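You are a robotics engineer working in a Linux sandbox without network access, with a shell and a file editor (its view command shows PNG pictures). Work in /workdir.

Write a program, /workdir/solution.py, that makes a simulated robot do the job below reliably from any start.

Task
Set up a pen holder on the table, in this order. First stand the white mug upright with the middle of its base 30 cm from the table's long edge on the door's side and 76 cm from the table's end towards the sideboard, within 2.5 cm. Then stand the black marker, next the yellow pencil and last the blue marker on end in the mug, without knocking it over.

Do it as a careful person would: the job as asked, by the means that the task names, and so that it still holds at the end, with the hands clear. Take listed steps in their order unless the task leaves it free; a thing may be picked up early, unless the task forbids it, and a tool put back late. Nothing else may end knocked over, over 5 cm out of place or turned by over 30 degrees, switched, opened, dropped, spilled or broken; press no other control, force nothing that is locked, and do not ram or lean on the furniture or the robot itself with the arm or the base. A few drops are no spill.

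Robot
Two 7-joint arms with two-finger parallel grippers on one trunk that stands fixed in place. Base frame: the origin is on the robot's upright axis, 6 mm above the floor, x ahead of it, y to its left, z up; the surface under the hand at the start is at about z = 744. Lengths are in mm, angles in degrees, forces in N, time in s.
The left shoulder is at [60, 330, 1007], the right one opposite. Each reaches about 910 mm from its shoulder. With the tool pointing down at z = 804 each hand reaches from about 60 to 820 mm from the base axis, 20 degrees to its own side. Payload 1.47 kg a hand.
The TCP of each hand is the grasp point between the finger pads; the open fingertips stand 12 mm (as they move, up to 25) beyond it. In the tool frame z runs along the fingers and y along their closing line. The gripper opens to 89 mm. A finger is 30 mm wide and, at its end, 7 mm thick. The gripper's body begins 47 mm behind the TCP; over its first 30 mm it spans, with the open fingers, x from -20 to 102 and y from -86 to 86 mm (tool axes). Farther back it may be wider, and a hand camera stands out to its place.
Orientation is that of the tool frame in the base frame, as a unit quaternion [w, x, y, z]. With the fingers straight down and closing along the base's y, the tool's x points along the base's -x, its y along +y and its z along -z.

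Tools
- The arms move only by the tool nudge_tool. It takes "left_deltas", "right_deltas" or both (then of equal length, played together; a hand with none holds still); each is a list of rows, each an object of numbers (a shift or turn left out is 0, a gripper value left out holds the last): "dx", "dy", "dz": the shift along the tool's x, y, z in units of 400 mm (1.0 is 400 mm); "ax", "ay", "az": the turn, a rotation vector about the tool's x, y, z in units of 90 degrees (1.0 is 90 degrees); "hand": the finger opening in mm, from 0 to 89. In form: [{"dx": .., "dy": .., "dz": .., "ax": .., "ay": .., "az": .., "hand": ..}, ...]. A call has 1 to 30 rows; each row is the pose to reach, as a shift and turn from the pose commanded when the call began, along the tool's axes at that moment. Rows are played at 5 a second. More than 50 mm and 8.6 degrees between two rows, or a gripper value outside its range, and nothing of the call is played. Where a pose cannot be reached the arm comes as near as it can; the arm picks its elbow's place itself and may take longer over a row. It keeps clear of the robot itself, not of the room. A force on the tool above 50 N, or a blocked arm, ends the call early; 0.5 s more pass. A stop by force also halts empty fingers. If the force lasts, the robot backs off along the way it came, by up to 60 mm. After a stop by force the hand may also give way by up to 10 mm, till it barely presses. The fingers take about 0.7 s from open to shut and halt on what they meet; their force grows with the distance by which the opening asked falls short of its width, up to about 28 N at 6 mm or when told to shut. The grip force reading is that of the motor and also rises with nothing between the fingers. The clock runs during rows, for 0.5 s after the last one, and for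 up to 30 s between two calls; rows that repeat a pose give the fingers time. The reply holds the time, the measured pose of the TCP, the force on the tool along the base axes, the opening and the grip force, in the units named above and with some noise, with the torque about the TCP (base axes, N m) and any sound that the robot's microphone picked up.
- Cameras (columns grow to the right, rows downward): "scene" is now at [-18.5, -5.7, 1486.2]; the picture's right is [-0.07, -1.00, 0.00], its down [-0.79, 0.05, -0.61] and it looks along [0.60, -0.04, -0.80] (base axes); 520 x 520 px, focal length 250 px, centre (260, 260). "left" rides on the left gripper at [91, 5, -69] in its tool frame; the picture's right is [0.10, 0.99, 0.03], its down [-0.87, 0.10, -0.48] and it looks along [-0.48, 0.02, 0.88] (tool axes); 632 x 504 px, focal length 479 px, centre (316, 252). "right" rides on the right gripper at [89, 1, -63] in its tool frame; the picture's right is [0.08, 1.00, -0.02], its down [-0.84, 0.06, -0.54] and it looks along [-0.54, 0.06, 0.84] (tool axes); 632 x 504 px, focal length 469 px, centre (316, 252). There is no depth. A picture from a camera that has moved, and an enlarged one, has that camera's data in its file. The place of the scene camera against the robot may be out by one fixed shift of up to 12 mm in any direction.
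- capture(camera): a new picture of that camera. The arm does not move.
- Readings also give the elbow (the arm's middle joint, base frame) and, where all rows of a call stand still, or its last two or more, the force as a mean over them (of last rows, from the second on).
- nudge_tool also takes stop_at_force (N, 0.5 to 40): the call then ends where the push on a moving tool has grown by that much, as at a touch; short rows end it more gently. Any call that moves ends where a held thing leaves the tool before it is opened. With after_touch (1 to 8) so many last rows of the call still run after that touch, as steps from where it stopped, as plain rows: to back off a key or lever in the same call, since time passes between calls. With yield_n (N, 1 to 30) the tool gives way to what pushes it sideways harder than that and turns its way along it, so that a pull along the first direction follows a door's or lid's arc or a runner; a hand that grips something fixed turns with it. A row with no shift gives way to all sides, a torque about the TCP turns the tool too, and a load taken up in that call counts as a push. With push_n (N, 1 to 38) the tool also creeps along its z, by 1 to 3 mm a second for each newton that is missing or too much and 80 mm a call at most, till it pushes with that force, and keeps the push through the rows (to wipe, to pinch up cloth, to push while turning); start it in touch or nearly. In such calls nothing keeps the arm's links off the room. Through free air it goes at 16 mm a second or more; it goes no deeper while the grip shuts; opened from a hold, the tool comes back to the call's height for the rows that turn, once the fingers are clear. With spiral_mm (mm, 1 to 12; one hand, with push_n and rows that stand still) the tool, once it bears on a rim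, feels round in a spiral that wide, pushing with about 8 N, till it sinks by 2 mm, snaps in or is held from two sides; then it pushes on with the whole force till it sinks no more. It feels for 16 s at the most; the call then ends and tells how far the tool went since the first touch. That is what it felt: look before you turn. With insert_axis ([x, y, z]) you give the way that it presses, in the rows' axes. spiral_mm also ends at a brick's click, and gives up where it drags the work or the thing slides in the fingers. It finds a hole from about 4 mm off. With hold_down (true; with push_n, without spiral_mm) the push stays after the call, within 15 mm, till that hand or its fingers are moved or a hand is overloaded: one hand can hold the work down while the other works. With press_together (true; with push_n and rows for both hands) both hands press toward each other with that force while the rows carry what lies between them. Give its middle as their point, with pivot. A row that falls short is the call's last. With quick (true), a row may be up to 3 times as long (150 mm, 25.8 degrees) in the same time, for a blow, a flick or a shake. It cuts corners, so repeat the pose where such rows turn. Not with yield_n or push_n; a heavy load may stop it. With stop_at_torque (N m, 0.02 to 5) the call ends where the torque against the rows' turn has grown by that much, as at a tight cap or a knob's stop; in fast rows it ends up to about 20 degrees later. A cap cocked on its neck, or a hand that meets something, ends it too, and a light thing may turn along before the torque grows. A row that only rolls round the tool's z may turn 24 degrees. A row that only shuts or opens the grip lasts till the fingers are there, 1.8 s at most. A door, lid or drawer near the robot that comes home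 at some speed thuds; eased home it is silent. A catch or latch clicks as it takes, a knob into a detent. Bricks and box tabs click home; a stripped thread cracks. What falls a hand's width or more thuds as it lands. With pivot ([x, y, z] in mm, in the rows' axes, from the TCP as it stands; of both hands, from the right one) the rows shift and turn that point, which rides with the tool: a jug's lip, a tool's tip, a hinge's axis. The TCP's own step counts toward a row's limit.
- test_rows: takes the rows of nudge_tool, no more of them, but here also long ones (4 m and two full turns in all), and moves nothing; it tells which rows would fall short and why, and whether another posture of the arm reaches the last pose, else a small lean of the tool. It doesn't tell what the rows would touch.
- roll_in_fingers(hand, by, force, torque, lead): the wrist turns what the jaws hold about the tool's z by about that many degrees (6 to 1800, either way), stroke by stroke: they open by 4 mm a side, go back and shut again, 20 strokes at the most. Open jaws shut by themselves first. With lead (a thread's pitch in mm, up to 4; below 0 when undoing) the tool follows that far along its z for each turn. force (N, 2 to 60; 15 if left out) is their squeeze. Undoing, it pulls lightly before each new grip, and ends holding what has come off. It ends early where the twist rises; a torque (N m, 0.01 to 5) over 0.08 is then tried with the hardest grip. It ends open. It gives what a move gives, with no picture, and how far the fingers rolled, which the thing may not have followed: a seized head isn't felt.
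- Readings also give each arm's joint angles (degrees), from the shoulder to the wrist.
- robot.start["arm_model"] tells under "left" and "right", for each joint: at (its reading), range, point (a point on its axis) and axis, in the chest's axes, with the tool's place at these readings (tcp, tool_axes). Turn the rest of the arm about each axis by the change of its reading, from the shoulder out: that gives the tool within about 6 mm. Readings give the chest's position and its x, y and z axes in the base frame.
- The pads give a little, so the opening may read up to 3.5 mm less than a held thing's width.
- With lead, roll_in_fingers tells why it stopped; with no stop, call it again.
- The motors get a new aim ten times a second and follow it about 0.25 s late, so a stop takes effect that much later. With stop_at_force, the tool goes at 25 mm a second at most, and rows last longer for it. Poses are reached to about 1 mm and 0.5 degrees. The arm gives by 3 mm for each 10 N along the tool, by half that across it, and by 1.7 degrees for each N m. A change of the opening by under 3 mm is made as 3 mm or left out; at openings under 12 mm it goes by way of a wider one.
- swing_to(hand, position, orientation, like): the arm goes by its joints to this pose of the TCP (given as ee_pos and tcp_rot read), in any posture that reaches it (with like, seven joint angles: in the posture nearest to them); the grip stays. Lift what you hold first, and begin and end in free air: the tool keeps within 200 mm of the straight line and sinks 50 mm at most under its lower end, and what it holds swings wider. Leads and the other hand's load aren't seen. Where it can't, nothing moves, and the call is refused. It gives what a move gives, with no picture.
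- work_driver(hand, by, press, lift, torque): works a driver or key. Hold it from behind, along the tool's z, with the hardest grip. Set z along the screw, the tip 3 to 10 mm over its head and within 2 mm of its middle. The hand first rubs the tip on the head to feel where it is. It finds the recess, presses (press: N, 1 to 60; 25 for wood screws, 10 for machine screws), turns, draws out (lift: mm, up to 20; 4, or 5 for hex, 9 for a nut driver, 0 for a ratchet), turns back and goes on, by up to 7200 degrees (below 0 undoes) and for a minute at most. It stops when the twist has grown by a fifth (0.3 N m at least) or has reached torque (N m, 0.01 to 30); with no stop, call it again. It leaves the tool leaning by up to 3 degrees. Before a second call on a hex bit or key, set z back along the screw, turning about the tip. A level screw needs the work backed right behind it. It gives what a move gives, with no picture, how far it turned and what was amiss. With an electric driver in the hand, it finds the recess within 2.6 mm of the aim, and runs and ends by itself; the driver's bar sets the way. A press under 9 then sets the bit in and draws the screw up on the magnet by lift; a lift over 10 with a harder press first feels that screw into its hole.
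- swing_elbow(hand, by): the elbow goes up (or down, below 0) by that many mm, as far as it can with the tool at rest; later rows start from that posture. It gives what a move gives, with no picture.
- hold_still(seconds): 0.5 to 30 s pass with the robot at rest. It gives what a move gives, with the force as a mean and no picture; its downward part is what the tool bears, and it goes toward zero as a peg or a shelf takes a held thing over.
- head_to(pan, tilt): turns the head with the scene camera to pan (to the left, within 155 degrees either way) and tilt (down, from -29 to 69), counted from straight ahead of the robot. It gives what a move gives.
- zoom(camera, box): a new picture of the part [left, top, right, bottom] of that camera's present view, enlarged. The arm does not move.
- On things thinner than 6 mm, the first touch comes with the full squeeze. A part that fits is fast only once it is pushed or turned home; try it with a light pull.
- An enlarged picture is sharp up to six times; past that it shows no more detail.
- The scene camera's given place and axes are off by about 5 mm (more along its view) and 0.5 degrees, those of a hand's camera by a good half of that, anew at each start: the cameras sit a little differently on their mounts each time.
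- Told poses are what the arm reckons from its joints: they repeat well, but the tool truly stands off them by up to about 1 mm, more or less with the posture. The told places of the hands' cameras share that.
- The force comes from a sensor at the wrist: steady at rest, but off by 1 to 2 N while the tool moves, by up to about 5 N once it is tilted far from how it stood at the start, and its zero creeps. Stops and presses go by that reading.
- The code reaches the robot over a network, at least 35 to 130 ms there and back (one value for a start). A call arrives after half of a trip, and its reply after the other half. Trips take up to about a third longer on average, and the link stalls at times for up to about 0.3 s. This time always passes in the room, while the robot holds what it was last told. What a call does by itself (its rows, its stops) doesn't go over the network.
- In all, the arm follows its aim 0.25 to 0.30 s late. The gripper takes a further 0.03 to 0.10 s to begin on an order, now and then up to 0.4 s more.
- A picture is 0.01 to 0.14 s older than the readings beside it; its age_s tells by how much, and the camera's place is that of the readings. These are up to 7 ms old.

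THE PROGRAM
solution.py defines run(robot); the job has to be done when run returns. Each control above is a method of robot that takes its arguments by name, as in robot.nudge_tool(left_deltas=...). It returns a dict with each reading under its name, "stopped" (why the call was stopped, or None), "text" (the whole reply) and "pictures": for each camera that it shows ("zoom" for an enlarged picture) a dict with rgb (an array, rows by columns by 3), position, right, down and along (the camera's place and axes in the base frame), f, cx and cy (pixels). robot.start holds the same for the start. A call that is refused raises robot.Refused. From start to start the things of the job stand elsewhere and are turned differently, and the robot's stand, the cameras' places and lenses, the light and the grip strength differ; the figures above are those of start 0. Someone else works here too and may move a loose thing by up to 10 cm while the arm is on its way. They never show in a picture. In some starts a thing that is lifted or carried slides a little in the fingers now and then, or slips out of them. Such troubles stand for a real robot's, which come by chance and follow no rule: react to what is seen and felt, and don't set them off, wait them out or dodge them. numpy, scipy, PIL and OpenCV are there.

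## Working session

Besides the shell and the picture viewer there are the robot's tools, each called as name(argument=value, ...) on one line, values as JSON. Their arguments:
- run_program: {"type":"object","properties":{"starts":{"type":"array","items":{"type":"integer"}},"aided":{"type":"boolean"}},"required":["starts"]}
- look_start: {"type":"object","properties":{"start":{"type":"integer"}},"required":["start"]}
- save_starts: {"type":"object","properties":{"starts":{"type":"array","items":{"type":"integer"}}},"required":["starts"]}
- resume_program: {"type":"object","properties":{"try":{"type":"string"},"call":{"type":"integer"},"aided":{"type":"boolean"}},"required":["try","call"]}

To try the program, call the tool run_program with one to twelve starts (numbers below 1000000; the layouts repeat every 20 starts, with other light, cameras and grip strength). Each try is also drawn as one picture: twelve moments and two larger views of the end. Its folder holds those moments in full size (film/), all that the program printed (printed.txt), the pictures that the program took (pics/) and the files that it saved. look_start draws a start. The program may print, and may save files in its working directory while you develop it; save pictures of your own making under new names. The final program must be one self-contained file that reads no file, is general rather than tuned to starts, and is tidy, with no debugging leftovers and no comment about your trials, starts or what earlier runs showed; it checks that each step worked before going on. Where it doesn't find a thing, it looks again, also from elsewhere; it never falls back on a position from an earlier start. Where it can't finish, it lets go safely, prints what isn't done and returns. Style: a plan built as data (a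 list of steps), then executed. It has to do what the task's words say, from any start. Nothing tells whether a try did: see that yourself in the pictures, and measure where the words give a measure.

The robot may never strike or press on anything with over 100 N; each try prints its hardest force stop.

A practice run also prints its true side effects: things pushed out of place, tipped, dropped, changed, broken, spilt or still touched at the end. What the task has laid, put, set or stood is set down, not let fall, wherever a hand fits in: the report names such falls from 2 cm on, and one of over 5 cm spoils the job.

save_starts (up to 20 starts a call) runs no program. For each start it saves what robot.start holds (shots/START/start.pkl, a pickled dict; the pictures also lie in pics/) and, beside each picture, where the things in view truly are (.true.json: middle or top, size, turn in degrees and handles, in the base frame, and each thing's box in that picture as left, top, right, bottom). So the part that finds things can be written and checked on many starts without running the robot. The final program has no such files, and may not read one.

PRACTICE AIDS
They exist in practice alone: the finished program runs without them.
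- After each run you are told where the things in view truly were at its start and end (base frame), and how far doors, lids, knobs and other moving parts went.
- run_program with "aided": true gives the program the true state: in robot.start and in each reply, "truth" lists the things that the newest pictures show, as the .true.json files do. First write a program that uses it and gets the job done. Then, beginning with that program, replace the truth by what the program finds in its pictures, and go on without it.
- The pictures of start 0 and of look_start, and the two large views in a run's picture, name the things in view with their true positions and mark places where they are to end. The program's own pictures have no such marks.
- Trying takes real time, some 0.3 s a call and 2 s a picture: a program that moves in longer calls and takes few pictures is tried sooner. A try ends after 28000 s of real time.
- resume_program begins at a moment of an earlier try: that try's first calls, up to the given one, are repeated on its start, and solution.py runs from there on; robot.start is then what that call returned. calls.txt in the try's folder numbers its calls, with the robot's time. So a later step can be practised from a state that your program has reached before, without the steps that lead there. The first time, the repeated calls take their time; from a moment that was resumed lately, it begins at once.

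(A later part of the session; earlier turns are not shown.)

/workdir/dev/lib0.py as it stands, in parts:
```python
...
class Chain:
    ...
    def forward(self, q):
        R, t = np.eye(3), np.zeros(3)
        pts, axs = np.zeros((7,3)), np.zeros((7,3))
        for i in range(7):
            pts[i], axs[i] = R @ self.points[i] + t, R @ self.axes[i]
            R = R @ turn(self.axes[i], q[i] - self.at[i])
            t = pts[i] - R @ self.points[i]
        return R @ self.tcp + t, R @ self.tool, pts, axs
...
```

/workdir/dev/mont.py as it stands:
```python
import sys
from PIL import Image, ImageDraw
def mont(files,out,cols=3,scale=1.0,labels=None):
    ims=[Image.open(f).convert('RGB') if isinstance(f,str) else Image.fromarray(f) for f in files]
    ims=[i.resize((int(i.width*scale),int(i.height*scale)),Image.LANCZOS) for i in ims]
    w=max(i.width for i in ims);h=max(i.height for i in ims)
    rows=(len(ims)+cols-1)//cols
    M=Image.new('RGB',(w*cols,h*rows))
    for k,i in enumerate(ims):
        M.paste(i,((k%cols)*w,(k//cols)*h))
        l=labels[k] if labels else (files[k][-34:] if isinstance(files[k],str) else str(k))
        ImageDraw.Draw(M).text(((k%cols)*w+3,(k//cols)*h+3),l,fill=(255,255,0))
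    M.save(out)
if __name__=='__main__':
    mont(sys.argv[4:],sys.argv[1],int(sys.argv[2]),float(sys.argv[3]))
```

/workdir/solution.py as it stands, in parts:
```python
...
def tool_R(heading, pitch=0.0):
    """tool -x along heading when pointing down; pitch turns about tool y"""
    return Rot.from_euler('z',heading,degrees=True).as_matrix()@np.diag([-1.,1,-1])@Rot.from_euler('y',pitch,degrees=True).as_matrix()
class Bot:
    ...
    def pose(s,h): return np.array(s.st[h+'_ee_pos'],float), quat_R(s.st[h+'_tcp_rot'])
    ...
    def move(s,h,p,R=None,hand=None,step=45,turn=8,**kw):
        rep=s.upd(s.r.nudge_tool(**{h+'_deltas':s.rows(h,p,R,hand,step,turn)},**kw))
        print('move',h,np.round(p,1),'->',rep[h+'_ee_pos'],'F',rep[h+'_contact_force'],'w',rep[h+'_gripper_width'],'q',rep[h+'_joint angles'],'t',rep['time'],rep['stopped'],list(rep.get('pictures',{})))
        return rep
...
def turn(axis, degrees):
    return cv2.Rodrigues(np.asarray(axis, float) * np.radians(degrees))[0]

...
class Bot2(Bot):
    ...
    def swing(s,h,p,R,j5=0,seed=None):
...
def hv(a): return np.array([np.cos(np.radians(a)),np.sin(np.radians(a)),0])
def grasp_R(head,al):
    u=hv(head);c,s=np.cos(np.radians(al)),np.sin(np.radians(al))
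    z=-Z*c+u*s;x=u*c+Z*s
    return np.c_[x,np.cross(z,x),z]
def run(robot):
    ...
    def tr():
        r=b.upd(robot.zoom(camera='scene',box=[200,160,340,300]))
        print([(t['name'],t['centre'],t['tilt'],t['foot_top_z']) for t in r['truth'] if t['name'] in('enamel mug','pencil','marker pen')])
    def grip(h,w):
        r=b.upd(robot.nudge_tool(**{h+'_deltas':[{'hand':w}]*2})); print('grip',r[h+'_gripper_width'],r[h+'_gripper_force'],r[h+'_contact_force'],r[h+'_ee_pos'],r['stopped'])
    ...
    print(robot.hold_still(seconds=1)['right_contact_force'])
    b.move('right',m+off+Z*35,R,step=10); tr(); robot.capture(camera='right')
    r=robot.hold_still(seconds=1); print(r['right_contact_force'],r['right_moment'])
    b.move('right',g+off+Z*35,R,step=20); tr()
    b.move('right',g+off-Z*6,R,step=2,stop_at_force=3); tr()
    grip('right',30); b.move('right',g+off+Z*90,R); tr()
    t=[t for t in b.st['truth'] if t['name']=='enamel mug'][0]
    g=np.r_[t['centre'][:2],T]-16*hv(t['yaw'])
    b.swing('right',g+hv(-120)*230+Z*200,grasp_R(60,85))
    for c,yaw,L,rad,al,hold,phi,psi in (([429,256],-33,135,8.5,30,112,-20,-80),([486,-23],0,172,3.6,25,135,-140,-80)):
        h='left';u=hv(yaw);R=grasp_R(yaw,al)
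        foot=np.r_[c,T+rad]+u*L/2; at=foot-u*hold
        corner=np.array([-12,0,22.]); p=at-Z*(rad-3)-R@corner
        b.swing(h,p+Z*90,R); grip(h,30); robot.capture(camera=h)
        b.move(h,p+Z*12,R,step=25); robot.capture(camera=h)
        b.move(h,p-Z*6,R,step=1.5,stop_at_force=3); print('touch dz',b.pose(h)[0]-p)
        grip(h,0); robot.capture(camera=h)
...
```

```bash
cd /workdir && d=$(ls -d runs/*start0 | tail -1); sed -e 's/\.0\b//g' -e 's/enamel //;s/marker pen/m/g' -e 's/the force on the tool changed.*//' -e 's/ q \[.*\] t / t /' $d/log.txt | cut -c1-230; python3 dev/mont.py dev/m1.png 5 0.55 $(ls $d/pics/*_{left,right}.png | sort | tail -n +3)
```

```text
swing left [ 280.  600. 1060.] [-51. -25.  -0. 126.  -0.  79.  -1.] -> [279.9, 600.1, 1060.6] q [-49.6, -25.7, -1, 126.3, -0.4, 79.1, -0.4] dt 3.6 None
swing right [ 456.8 -231.2  889. ] [ 14. -16.  -0. 155.   1.  21.  -2.] -> [456.9, -231.5, 889.2] q [15, -15.9, -1.2, 155, 0.5, 20.9, -1.7] dt 3.5 None
grip 30 0 [-0.2, 0.1, -0.4] [456.8, -231.4, 889.2] None
move right [ 456.8 -231.2  819. ] -> [456.9, -231.3, 819] F [-0.1, 0.2, -0.2] w 30 t 12.1 None []
grip 10.5 28.1 [-0.4, 0.2, 2.4] [457.1, -231.7, 819.9] None
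[('mug', [484, -270, 785], 1, [744, 825]), ('m', [429, 256, 753], 0, [744, 762]), ('pencil', [486, -23, 748], 0, [744, 752]), ('m', [363, -284, 753], 0, [744, 762])]
[-0.2, 0.1, 2.5]
move right [ 456.8 -231.2  854. ] -> [456.1, -230.7, 853.1] F [-0.4, 0.2, -1.4] w 10.1 t 16.7 None []
[('mug', [482, -267, 815], 4, [772, 859]), ('m', [429, 256, 753], 0, [744, 762]), ('pencil', [486, -23, 748], 0, [744, 752]), ('m', [363, -284, 753], 0, [744, 762])]
[-0.2, 0.2, -1.5] [0.04, 0.03, -0.02]
move right [628.5 -22.2 854. ] -> [628.5, -21.2, 854.8] F [0.2, 0, -1.7] w 10.1 t 22 None []
[('mug', [654, -58, 816], 5, [772, 861]), ('m', [429, 256, 753], 0, [744, 762]), ('pencil', [486, -23, 748], 0, [744, 752]), ('m', [363, -284, 753], 0, [744, 762])]
move right [628.5 -22.2 813. ] -> [629.1, -22.9, 824.3] F [0.1, -0.3, 0.1] w 10.1 t 26.4 stopped in row 18 (right hand): 
[('mug', [655, -60, 786], 4, [743, 830]), ('m', [429, 256, 753], 0, [744, 762]), ('pencil', [486, -23, 748], 0, [744, 752]), ('m', [363, -284, 753], 0, [744, 762])]
grip 30 0.1 [-0.2, 0, -0.2] [628.1, -22.8, 824.2] None
move right [628.5 -22.2 909. ] -> [628.4, -21.8, 909.5] F [-0.2, -0.2, -0.1] w 30 t 29 None []
[('mug', [655, -58, 784], 0, [744, 824]), ('m', [429, 256, 753], 0, [744, 762]), ('pencil', [486, -23, 748], 0, [744, 752]), ('m', [363, -284, 753], 0, [744, 762])]
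swing right [ 524.2 -255.   944. ] [-23.  39.  -0. 127. -85. -83.  15.] -> [524.1, -254, 943.5] q [77.7, -88.7, -98, 149.4, -5.7, 12.8, -91.5] dt 3.4 None
swing left [391.2 280.6 862.1] [ 10. -29.  -0. 172.  51.  15. -70.] -> [390.8, 280.6, 861.3] q [11.6, -29.1, -1.8, 172.1, 49.7, 13.9, -69.2] dt 2.2 None
grip 29.6 0 [-0.1, 0.5, -0.5] [391.1, 280.7, 861.7] None
move left [391.2 280.6 784.1] -> [392, 280.7, 784.3] F [0, 0.5, -0.2] w 29.6 t 37.6 None []
move left [391.2 280.6 766.1] -> [390.7, 281.1, 773.5] F [-0.2, 0.4, -0.7] w 29.6 t 40.3 stopped in row 10 (left hand): 
touch dz [-0.46950369  0.53258844  1.44744112]
grip 16.8 27.9 [0.1, 0.3, 0.3] [390.5, 280.4, 773.9] None
move left [391.2 280.6 972.1] -> [391.2, 281.2, 971.1] F [-0.1, 0.7, -0.6] w 16.8 t 44.2 None []
[('mug', [655, -58, 784], 0, [744, 824]), ('m', [429, 256, 951], 1, [941, 960]), ('pencil', [486, -23, 748], 0, [744, 752]), ('m', [363, -284, 753], 0, [744, 762])]
[None, array([ 1.94685628e+01,  3.41702987e+01, -1.12682044e-02,  7.77459338e+01,
        6.08153534e+01,  5.95898783e+01,  9.62156098e+01]), array([1.94541496e+01, 3.41701155e+01, 9.95763306e-03, 7.77468132e+01,
       6.08036478e+01, 5.95831244e+01, 9.62191652e+01])]
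swing left [ 669.   -46.7 1063.8] [ 19.  33.  -0.  73.  58.  63. 102.] -> [668.7, -46.9, 1063] q [17, 32.5, 3.2, 73.5, 56.2, 62, 102.6] dt 5.2 None
[('mug', [655, -58, 784], 0, [744, 824]), ('m', [665, -63, 1016], 84, [947, 1085]), ('pencil', [486, -23, 748], 0, [744, 752]), ('m', [363, -284, 753], 0, [744, 762])]
move left [669.  -46.7 963.8] -> [669.5, -46.3, 965.3] F [0.6, 0.1, -0.2] w 16.8 t 51 None []
move left [669.  -46.7 883.8] -> [668.9, -46.9, 883] F [0.3, 0.1, -0.2] w 16.8 t 55.1 None []
move left [669.  -46.7 853.8] -> [668.5, -47.2, 862.8] F [0.6, 0.3, 0.6] w 16.8 t 58.3 stopped in row 13 (left hand): 
floor dz [-0.47320132 -0.47780117 -1.01659649]
[('mug', [655, -58, 784], 0, [744, 824]), ('m', [665, -64, 816], 84, [747, 884]), ('pencil', [486, -23, 748], 0, [744, 752]), ('m', [363, -284, 753], 0, [744, 762])]
grip 30.9 0.1 [0.4, 0.4, 0.1] [668.4, -47.2, 862.8] None
[('mug', [655, -58, 784], 0, [744, 824]), ('m', [667, -65, 815], 83, [747, 884]), ('pencil', [486, -23, 748], 0, [744, 752]), ('m', [363, -284, 753], 0, [744, 762])]
move left [665.8   1.6 897.5] -> [666.2, 2.1, 897.8] F [0.4, 0.2, -0.2] w 30.9 t 61.8 None []
[('mug', [655, -58, 784], 0, [744, 824]), ('m', [667, -65, 815], 83, [747, 884]), ('pencil', [486, -23, 748], 0, [744, 752]), ('m', [363, -284, 753], 0, [744, 762])]
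move left [ 664.9   26.5 1035.2] -> [665.5, 25.9, 1034.9] F [0.2, 0, -0.2] w 30.9 t 63.5 None []
[('mug', [655, -58, 784], 0, [744, 824]), ('m', [667, -65, 815], 83, [747, 884]), ('pencil', [486, -23, 748], 0, [744, 752]), ('m', [363, -284, 753], 0, [744, 762])]
swing left [438.6 -23.  862. ] [ 47.   9.  -0. 130. -39.  29.  80.] -> [438.4, -22.4, 862.2] q [46.3, 9.3, 0.5, 129.6, -39.6, 29.5, 79.7] dt 18.6 None
grip 30.9 0.1 [-0.1, 0.3, -0.5] [438.6, -22.5, 862.4] None
move left [438.6 -23.  784. ] -> [438.4, -23.8, 783.4] F [0, -0.1, -1] w 30.9 t 84.8 None []
move left [438.6 -23.  766. ] -> [438.8, -23.4, 773.6] F [-0.1, 0.2, 0.2] w 30.9 t 87.3 stopped in row 9 (left hand): 
touch dz [ 0.22190831 -0.4         1.58980954]
grip 7.6 28.1 [0, 0.3, 0.3] [438.8, -23.4, 773.8] None
move left [438.6 -23.  972. ] -> [438.2, -22, 971.1] F [0.2, 0.2, -0.4] w 7.6 t 91.1 None []
[('mug', [655, -58, 784], 0, [744, 824]), ('m', [667, -65, 815], 83, [747, 884]), ('pencil', [486, -22, 946], 0, [942, 950]), ('m', [363, -284, 753], 0, [744, 762])]
[array([2.70941777e+01, 1.54155765e+01, 1.85334566e-02, 1.04391230e+02,
       7.66806924e+01, 4.05405001e+01, 6.64711791e+01]), array([ 2.71248267e+01,  1.54157051e+01, -1.66910874e-02,  1.04390711e+02,
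        7.66889576e+01,  4.05479847e+01,  6.64691809e+01]), array([2.71007356e+01, 1.54156437e+01, 1.09836398e-02, 1.04391000e+02,
       7.66820220e+01, 4.05421817e+01, 6.64712672e+01])]
swing left [ 600.3  -58.9 1084. ] [ 27.  13.  -0. 101.  70.  43.  75.] -> [600.1, -58.6, 1083.8] q [24.2, 12.6, 2.8, 101.5, 69.9, 42.2, 74.5] dt 3 None
[('mug', [655, -58, 784], 0, [744, 824]), ('m', [667, -65, 815], 83, [747, 884]), ('pencil', [613, -77, 1035], 84, [950, 1120]), ('m', [363, -284, 753], 0, [744, 762])]
move left [600.3 -58.9 984. ] -> [599.9, -59.3, 983.7] F [0.4, 0.5, -0.2] w 7.6 t 95.9 None []
move left [600.3 -58.9 904. ] -> [600.3, -58.9, 904.2] F [0.2, 0.2, -0.2] w 7.6 t 100.2 None []
move left [600.3 -58.9 874. ] -> [600.1, -59.4, 881.7] F [0.2, 0, 0.3] w 7.6 t 103.8 stopped in row 15 (left hand): 
floor dz [-0.15431117 -0.49351053 -2.31632294]
[('mug', [655, -58, 784], 0, [744, 824]), ('m', [667, -65, 815], 83, [747, 884]), ('pencil', [613, -77, 833], 84, [748, 918]), ('m', [363, -284, 753], 0, [744, 762])]
grip 21.2 0 [0.4, 0.2, -0.3] [600.1, -59.4, 881.6] None
[('mug', [655, -58, 784], 0, [744, 824]), ('m', [667, -65, 815], 83, [747, 884]), ('pencil', [621, -71, 812], 67, [746, 878]), ('m', [363, -284, 753], 0, [744, 762])]
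move left [586.2  -9.6 912.1] -> [586, -9.3, 911.8] F [0.5, 0.3, -0.1] w 21.2 t 107.2 None []
[('mug', [655, -58, 784], 0, [744, 824]), ('m', [667, -65, 815], 83, [747, 884]), ('pencil', [621, -71, 812], 67, [746, 878]), ('m', [363, -284, 753], 0, [744, 762])]
move left [ 579.    15.6 1047. ] -> [579.1, 15, 1047.4] F [0.6, 0.2, -0.5] w 21.2 t 108.9 None []
[('mug', [655, -58, 784], 0, [744, 824]), ('m', [667, -65, 815], 83, [747, 884]), ('pencil', [621, -71, 812], 67, [746, 878]), ('m', [363, -284, 753], 0, [744, 762])]
```

View /workdir/dev/m1.png

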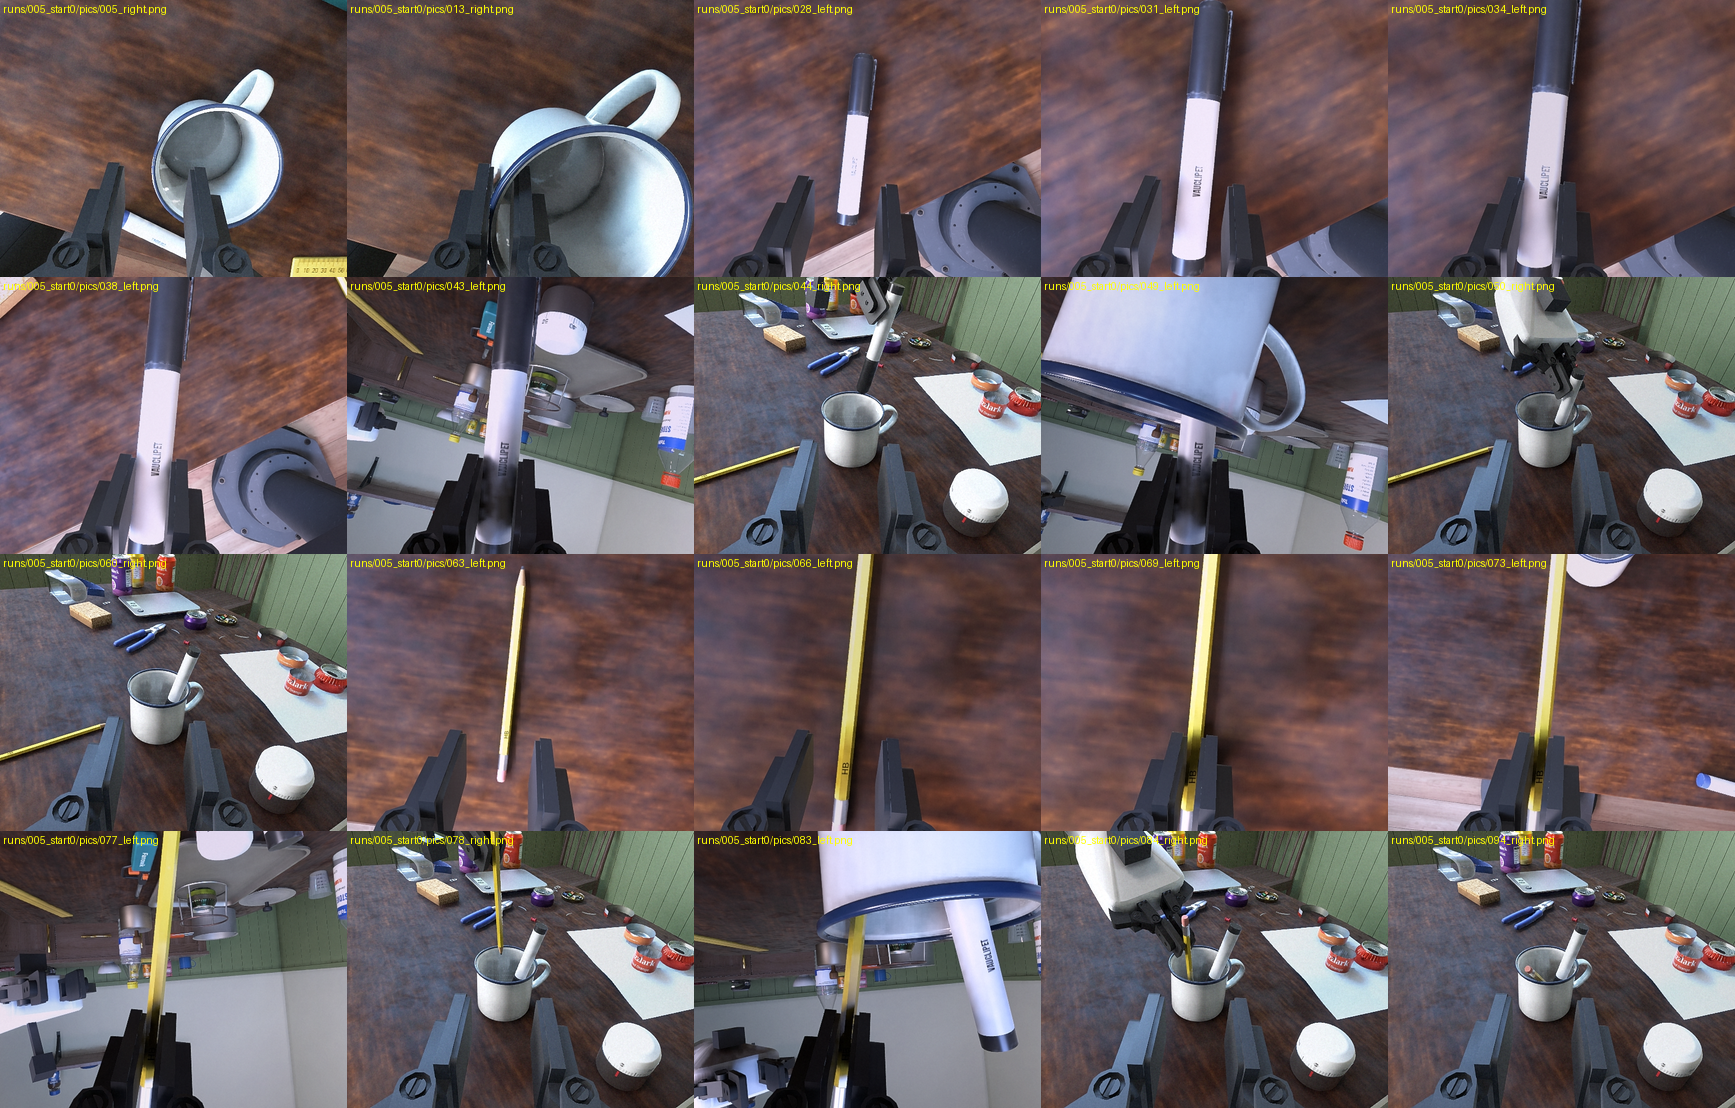

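```bash
cd /workdir && python3 - <<'E'
s=open('solution.py').read()
a=s.index("    b.swing('right',g+hv(-120)")
s=s[:a]+'''    b.swing('right',[280,-600,1060],tool_R(180-50))
    import io,contextlib
    c,yaw,L,rad,al,hold,psi=[486,-23],YAW,172,3.6,25,145,-80
    h='left';u=hv(yaw);R=grasp_R(yaw,al)
    foot=np.r_[c,T+rad]+u*L/2; at=foot-u*hold
    corner=np.array([-12,0,22.]); p=at-Z*(rad-3)-R@corner
    b.swing(h,p+Z*90,R); grip(h,30)
    b.move(h,p+Z*12,R,step=25)
    b.move(h,p-Z*6,R,step=1.5,stop_at_force=3)
    grip(h,0)
    p0,R0=b.pose(h); ft=R0.T@(foot-p0); ft[1]=0
    b.move(h,p+Z*200,R,step=25)
    def state():
        tr(); t=[t for t in b.st['truth'] if t['name']=='enamel mug'][0]
        g=np.r_[t['centre'][:2],T]-16*hv(t['yaw'])
        t=[t for t in b.st['truth'] if t['name']=='pencil'][0]
        c=np.array(t['centre']); return g,c,t
    first=True
    for th,gap,phi in ((4,1,10),(4,4,10),(4,7,10),(2,3,10),(2,7,10),(7,0,10),(7,-3,10),(7,4,10),(7,7,10),(10,0,10),(10,4,10),(15,0,10)):
        Ri=turn(np.cross(Z,hv(phi)),th)@grasp_R(psi+180,al-90)
        f=g+hv(phi)*(39-rad-gap-77*np.tan(np.radians(th)))+Z*4
        pi=f-Ri@ft
        if first:
            b.swing(h,pi+Z*150,Ri,j5=90); first=False
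        b.move(h,pi+Z*10,Ri,step=15,turn=4)
        b.move(h,pi-Z*10,Ri,step=1.5,stop_at_force=2); dz=b.pose(h)[0]-pi
        g0,c0,t0=state()
        grip(h,22); robot.hold_still(seconds=1); pi=b.pose(h)[0]
        b.move(h,pi-Ri[:,2]*30,Ri,step=5); robot.hold_still(seconds=5)
        g,c,t=state()
        print('RES',th,gap,np.round(dz,1),'r',np.round([np.linalg.norm((c0-g0)[:2]),np.linalg.norm((c-g)[:2])]),t0['foot_top_z'],t['foot_top_z'],t['yaw'],c-c0)
        if t['foot_top_z'][1]<912: break
        grip(h,40); b.move(h,pi+np.r_[(c-c0)[:2]*1.7,0],Ri,step=10); grip(h,0)
        b.move(h,pi+Z*10,Ri,step=10)
YAW=0
'''
open('solution.py','w').write(s)
E
```

```text
(no output)
```

run_program(starts=[0], aided=true)

```text
start 0: the program ran to its end; ended at 81 s after 47 calls; force stops 0; side effects: none; picture: runs/006_start0/film.png
truly, at the start (base frame, mm): enamel mug middle [486.0, -273.0, 784.0], turned -11.0 degrees; table top top [807.0, -67.0, 744.0], turned -92.0 degrees; marker pen middle [429.0, 256.0, 753.0], turned -33.0 degrees; pencil middle [486.0, -23.0, 748.0], turned 0.0 degrees; marker pen middle [363.0, -284.0, 753.0], turned -100.0 degrees
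truly, at the end (base frame, mm): enamel mug middle [654.0, -57.0, 784.0], turned -9.0 degrees; table top top [807.0, -67.0, 744.0], turned -92.0 degrees; marker pen middle [429.0, 256.0, 753.0], turned -33.0 degrees; pencil middle [631.0, -33.0, 813.0], turned -84.0 degrees; marker pen middle [363.0, -284.0, 753.0], turned -100.0 degrees; dial middle [719.0, -227.0, 792.0], turned to 0.0 degrees (shut 0.0, open 355.0); pliers middle [757.0, 220.0, 752.0], turned 25.0 degrees; kitchen timer middle [719.0, -227.0, 762.0], turned -69.0 degrees; push pin middle [841.0, 157.0, 749.0], turned 33.0 degrees; coiled can strip middle [944.0, -87.0, 763.0], turned -84.0 degrees; red strip middle [926.0, -72.0, 763.0], turned to -0.3 degrees (shut 0.0, open -41.0); red strip middle [926.0, -104.0, 763.0], turned to -0.2 degrees (shut 0.0, open -41.0); red strip middle [940.0, -65.0, 762.0], turned to 0.1 degrees (shut 0.0, open -41.0); red strip middle [956.0, -68.0, 761.0], turned to -0.2 degrees (shut 0.0, open -41.0); sliver of can middle [851.0, 235.0, 745.0], turned 101.0 degrees; sheet of paper middle [957.0, -74.0, 745.0], its own corners [[884.0, 87.0, 745.0], [821.0, -185.0, 745.0], [1031.0, -234.0, 746.0], [1094.0, 38.0, 745.0]], 100% lying open
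truly, parts that move: lighter trigger slides from 0 (shut) to 8 (open) mm: -0 at the start, -0 to -0 on the way, -0 at the end; lighter gas slide slides from 0 (shut) to 12 (open) mm: 0.1 at the start, 0.1 to 0.1 on the way, 0.1 at the end; dial turns from 0 (shut) to 355 (open) degrees: 0 at the start, 0 to 0 on the way, 0 at the end; red strip turns from 0 (shut) to -41 (open) degrees: -0.3 at the start, -0.3 to -0.3 on the way, -0.3 at the end; red strip turns from 0 (shut) to -41 (open) degrees: -0.2 at the start, -0.2 to -0.2 on the way, -0.2 at the end; red strip turns from 0 (shut) to -41 (open) degrees: 0.1 at the start, 0.1 to 0.1 on the way, 0.1 at the end; red strip turns from 0 (shut) to -41 (open) degrees: -0.2 at the start, -0.2 to -0.2 on the way, -0.2 at the end; red strip turns from 0 (shut) to -41 (open) degrees: -0.2 at the start, -0.2 to -0.2 on the way, -0.2 at the end
```

```bash
cd /workdir && d=$(ls -d runs/*start0 | tail -1); grep RES $d/log.txt; sed -i 's/^YAW=0/YAW=180/' solution.py
```

```text
RES 4 1 [-0.4 -0.2  0.5] r [35. 35.] [748.0, 920.0] [748.0, 920.0] -171.0 [0. 0. 0.]
RES 4 4 [-0.3 -0.2  0.8] r [32. 23.] [748.0, 920.0] [747.0, 879.0] -84.0 [-39.  15. -21.]
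```

run_program(starts=[0], aided=true)

```text
start 0: the program crashed; ended at 47 s after 27 calls; force stops 0; side effects: pencil is still touched; picture: runs/007_start0/film.png
truly, at the start (base frame, mm): enamel mug middle [486.0, -273.0, 784.0], turned -11.0 degrees; table top top [807.0, -67.0, 744.0], turned -92.0 degrees; marker pen middle [429.0, 256.0, 753.0], turned -33.0 degrees; pencil middle [486.0, -23.0, 748.0], turned 0.0 degrees; marker pen middle [363.0, -284.0, 753.0], turned -100.0 degrees
truly, at the end (base frame, mm): enamel mug middle [654.0, -60.0, 784.0], turned -11.0 degrees; table top top [807.0, -67.0, 744.0], turned -92.0 degrees; marker pen middle [429.0, 256.0, 753.0], turned -33.0 degrees; pencil middle [485.0, -22.0, 946.0], turned 1.0 degrees; marker pen middle [363.0, -284.0, 753.0], turned -100.0 degrees; dial middle [719.0, -227.0, 792.0], turned to 0.0 degrees (shut 0.0, open 355.0); ruler middle [413.0, -566.0, 746.0], turned -72.0 degrees; kitchen timer middle [719.0, -227.0, 762.0], turned -69.0 degrees; pliers middle [757.0, 220.0, 752.0], turned 25.0 degrees; lid middle [625.0, -770.0, 954.0], turned -55.0 degrees; push pin middle [841.0, 157.0, 749.0], turned 33.0 degrees; long gas lighter middle [628.0, -416.0, 755.0], turned -93.0 degrees; coiled can strip middle [944.0, -87.0, 763.0], turned -84.0 degrees; red strip middle [926.0, -72.0, 763.0], turned to -0.3 degrees (shut 0.0, open -41.0); red strip middle [926.0, -104.0, 763.0], turned to -0.2 degrees (shut 0.0, open -41.0); water bottle middle [625.0, -770.0, 851.0], turned -55.0 degrees
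truly, parts that move: lighter trigger slides from 0 (shut) to 8 (open) mm: -0 at the start, -0 to -0 on the way, -0 at the end; lighter gas slide slides from 0 (shut) to 12 (open) mm: 0.1 at the start, 0.1 to 0.1 on the way, 0.1 at the end; dial turns from 0 (shut) to 355 (open) degrees: 0 at the start, 0 to 0 on the way, 0 at the end; red strip turns from 0 (shut) to -41 (open) degrees: -0.3 at the start, -0.3 to -0.3 on the way, -0.3 at the end; red strip turns from 0 (shut) to -41 (open) degrees: -0.2 at the start, -0.2 to -0.2 on the way, -0.2 at the end; red strip turns from 0 (shut) to -41 (open) degrees: 0.1 at the start, 0.1 to 0.1 on the way, 0.1 at the end; red strip turns from 0 (shut) to -41 (open) degrees: -0.2 at the start, -0.2 to -0.2 on the way, -0.2 at the end; red strip turns from 0 (shut) to -41 (open) degrees: -0.2 at the start, -0.2 to -0.2 on the way, -0.2 at the end
Traceback (most recent call last):
  File "solution.py", line 154, in run
    b.swing(h,pi+Z*150,Ri,j5=90); first=False
    ~~~~~~~^^^^^^^^^^^^^^^^^^^^^
  File "solution.py", line 91, in swing
    try: rep=s.upd(s.r.swing_to(hand=h,position=p.tolist(),orientation=R_quat(R),like=q.tolist()))
                   ~~~~~~~~~~~~^^^^^^^^^^^^^^^^^^^^^^^^^^^^^^^^^^^^^^^^^^^^^^^^^^^^^^^^^^^^^^^^^^
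Refused: it found no way there; nothing moved
```

```bash
cd /workdir && d=$(ls -d runs/*start0 | tail -1); grep RES $d/log.txt
```

```text
(no output)
```

```bash
cd /workdir && d=$(ls -d runs/*start0 | tail -1); tail -3 $d/log.txt | cut -c1-200; grep swing runs/006_start0/log.txt | tail -1; cat > dev/t1.py <<'E'
from lib0 import *
import re
np.set_printoptions(precision=0,suppress=True)
st=pickle.load(open('../shots/0/start.pkl','rb'))
c=Chain(st,'left')
l=[x for x in open('../runs/007_start0/log.txt') if x.startswith('move')][-1]
q0=np.array(eval(re.search(r' q (\[.*?\])',l).group(1)))
l=[x for x in open('../runs/006_start0/log.txt') if x.startswith('swing')][-1]
q1=np.array(eval(re.search(r' q (\[.*?\])',l).group(1)))
for f in np.linspace(0,1,8): 
    q=q0+f*(q1-q0); p,R,pts,_=c.forward(q); print(q,p,p+R@[100,0,-70],p+R@[125,0,80])
E
cd dev; python3 t1.py
```

```text
grip 7.6 27.9 [0.0, -0.1, 1.1] [543.0, -22.9, 773.5] None
move left [543.4 -23.  972. ] -> [542.1, -22.5, 972.5] F [0.3, -0.4, 0.5] w 6.7 q [18.9, 68.0, 73.6, 22.0, -48.1, 121.9, -131.4] t 46.2 None []
refused it found no way there; nothing moved
swing left [ 672.2  -22.4 1041.1] [16. 29. -0. 86. 75. 59. 79.] -> [672.8, -22.1, 1040.9] q [14.0, 29.2, 3.0, 85.8, 73.5, 58.2, 79.5] dt 2.9 None
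[  19.   68.   74.   22.  -48.  122. -131.] [542. -22. 972.] [ 480.  -23. 1077.] [396. -23. 951.]
[  18.   62.   64.   31.  -31.  113. -101.] [514. -77. 995.] [ 462. -112. 1100.] [ 380. -136.  975.]
[ 18.  57.  53.  40. -13. 104. -71.] [ 487. -118. 1007.] [ 472. -182. 1110.] [ 392. -230.  991.]
[ 17.  51.  43.  49.   4.  95. -41.] [ 474. -144. 1013.] [ 518. -216. 1101.] [ 444. -288.  989.]
[ 16.  46.  33.  58.  21.  86. -11.] [ 486. -156. 1017.] [ 588. -197. 1071.] [ 527. -289.  966.]
[15. 40. 23. 68. 39. 76. 19.] [ 528. -147. 1023.] [ 647. -122. 1029.] [ 607. -228.  928.]
[15. 35. 13. 77. 56. 67. 49.] [ 595. -106. 1031.] [668. -16. 992.] [ 652. -133.  896.]
[14. 29.  3. 86. 74. 58. 80.] [ 673.  -22. 1041.] [651.  81. 980.] [666. -43. 894.]
```

```bash
cd /workdir && cat > dev/data.py <<'E'
import json,glob,os,numpy as np,cv2
def load(png):
    p=json.load(open(png[:-4]+'.json')); p['rgb']=cv2.imread(png)[:,:,::-1].copy(); return p
def truth(s):
    T=json.load(open(f'/workdir/shots/{s%20}/pics/000_scene.true.json'))['things']
    hv=lambda a:np.array([np.cos(np.radians(a)),np.sin(np.radians(a)),0])
    top=T[1]; z=top['top'][2]; ac=hv(top['yaw']+90)
    d=dict(z=z,across=ac,along=hv(top['yaw']),goal=np.array(top['top'])-165*ac,mug=np.r_[T[0]['centre'][:2],z]-16*hv(T[0]['yaw']),handle=T[0]['yaw'])
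    for n,t in zip(('black marker','yellow pencil','blue marker'),T[2:5]): d[n]=(np.array(t['centre']),t['yaw'])
    return d
E
cat > dev/t2.py <<'E'
from data import *
def rect(p,c,u,v,a,b,st):
    A,B=np.meshgrid(np.arange(-a,a,st),np.arange(-b,b,st)); P=c+A[...,None]*u+B[...,None]*v-np.array(p['position'])
    d=P@np.array(p['along']); return cv2.remap(p['rgb'],(p['cx']-.5+p['f']*(P@np.array(p['right']))/d).astype('f4'),(p['cy']-.5+p['f']*(P@np.array(p['down']))/d).astype('f4'),cv2.INTER_LINEAR)
hv=lambda a:np.array([np.cos(np.radians(a)),np.sin(np.radians(a)),0])
rows=[]
for s,n,f in [(0,'black marker','../runs/005_start0/pics/028_left.png'),(3,'black marker',0),(6,'black marker',0),(8,'black marker',0),(3,'blue marker',0),(4,'blue marker',0),(0,'yellow pencil','../runs/005_start0/pics/063_left.png'),(3,'yellow pencil',0),(7,'yellow pencil',0)]:
    t=truth(s);c,y=t[n];im=rect(load(f or f'../runs/004_start{s}/pics/010_left.png'),c,hv(y),hv(y-90),100,16,.25)
    for k in range(0,800,40): im[:6,k]=(255,255,0)
    rows.append(im)
A=np.vstack(rows)
rows=[]
for s in (1,2,6):
    t=truth(s); ims=[rect(load(f'../runs/004_start{s}/pics/{f}.png'),t['goal']-200*t['across']+200*t['along'],t['along'],-t['across'],640,192,1.) for f in('005_right','012_right','010_left')]
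    im=ims[0]
    for j in ims[1:]: im=np.where(im.sum(2,keepdims=True)>0,im,j)
    im[292,::4]=(0,255,0); im[::4,1200]=(0,255,0); rows.append(im)
cv2.imwrite('m1.png',np.hstack([A,np.vstack(rows)])[:,:,::-1])
E
cd dev; python3 t2.py
```

```text
(no output)
```

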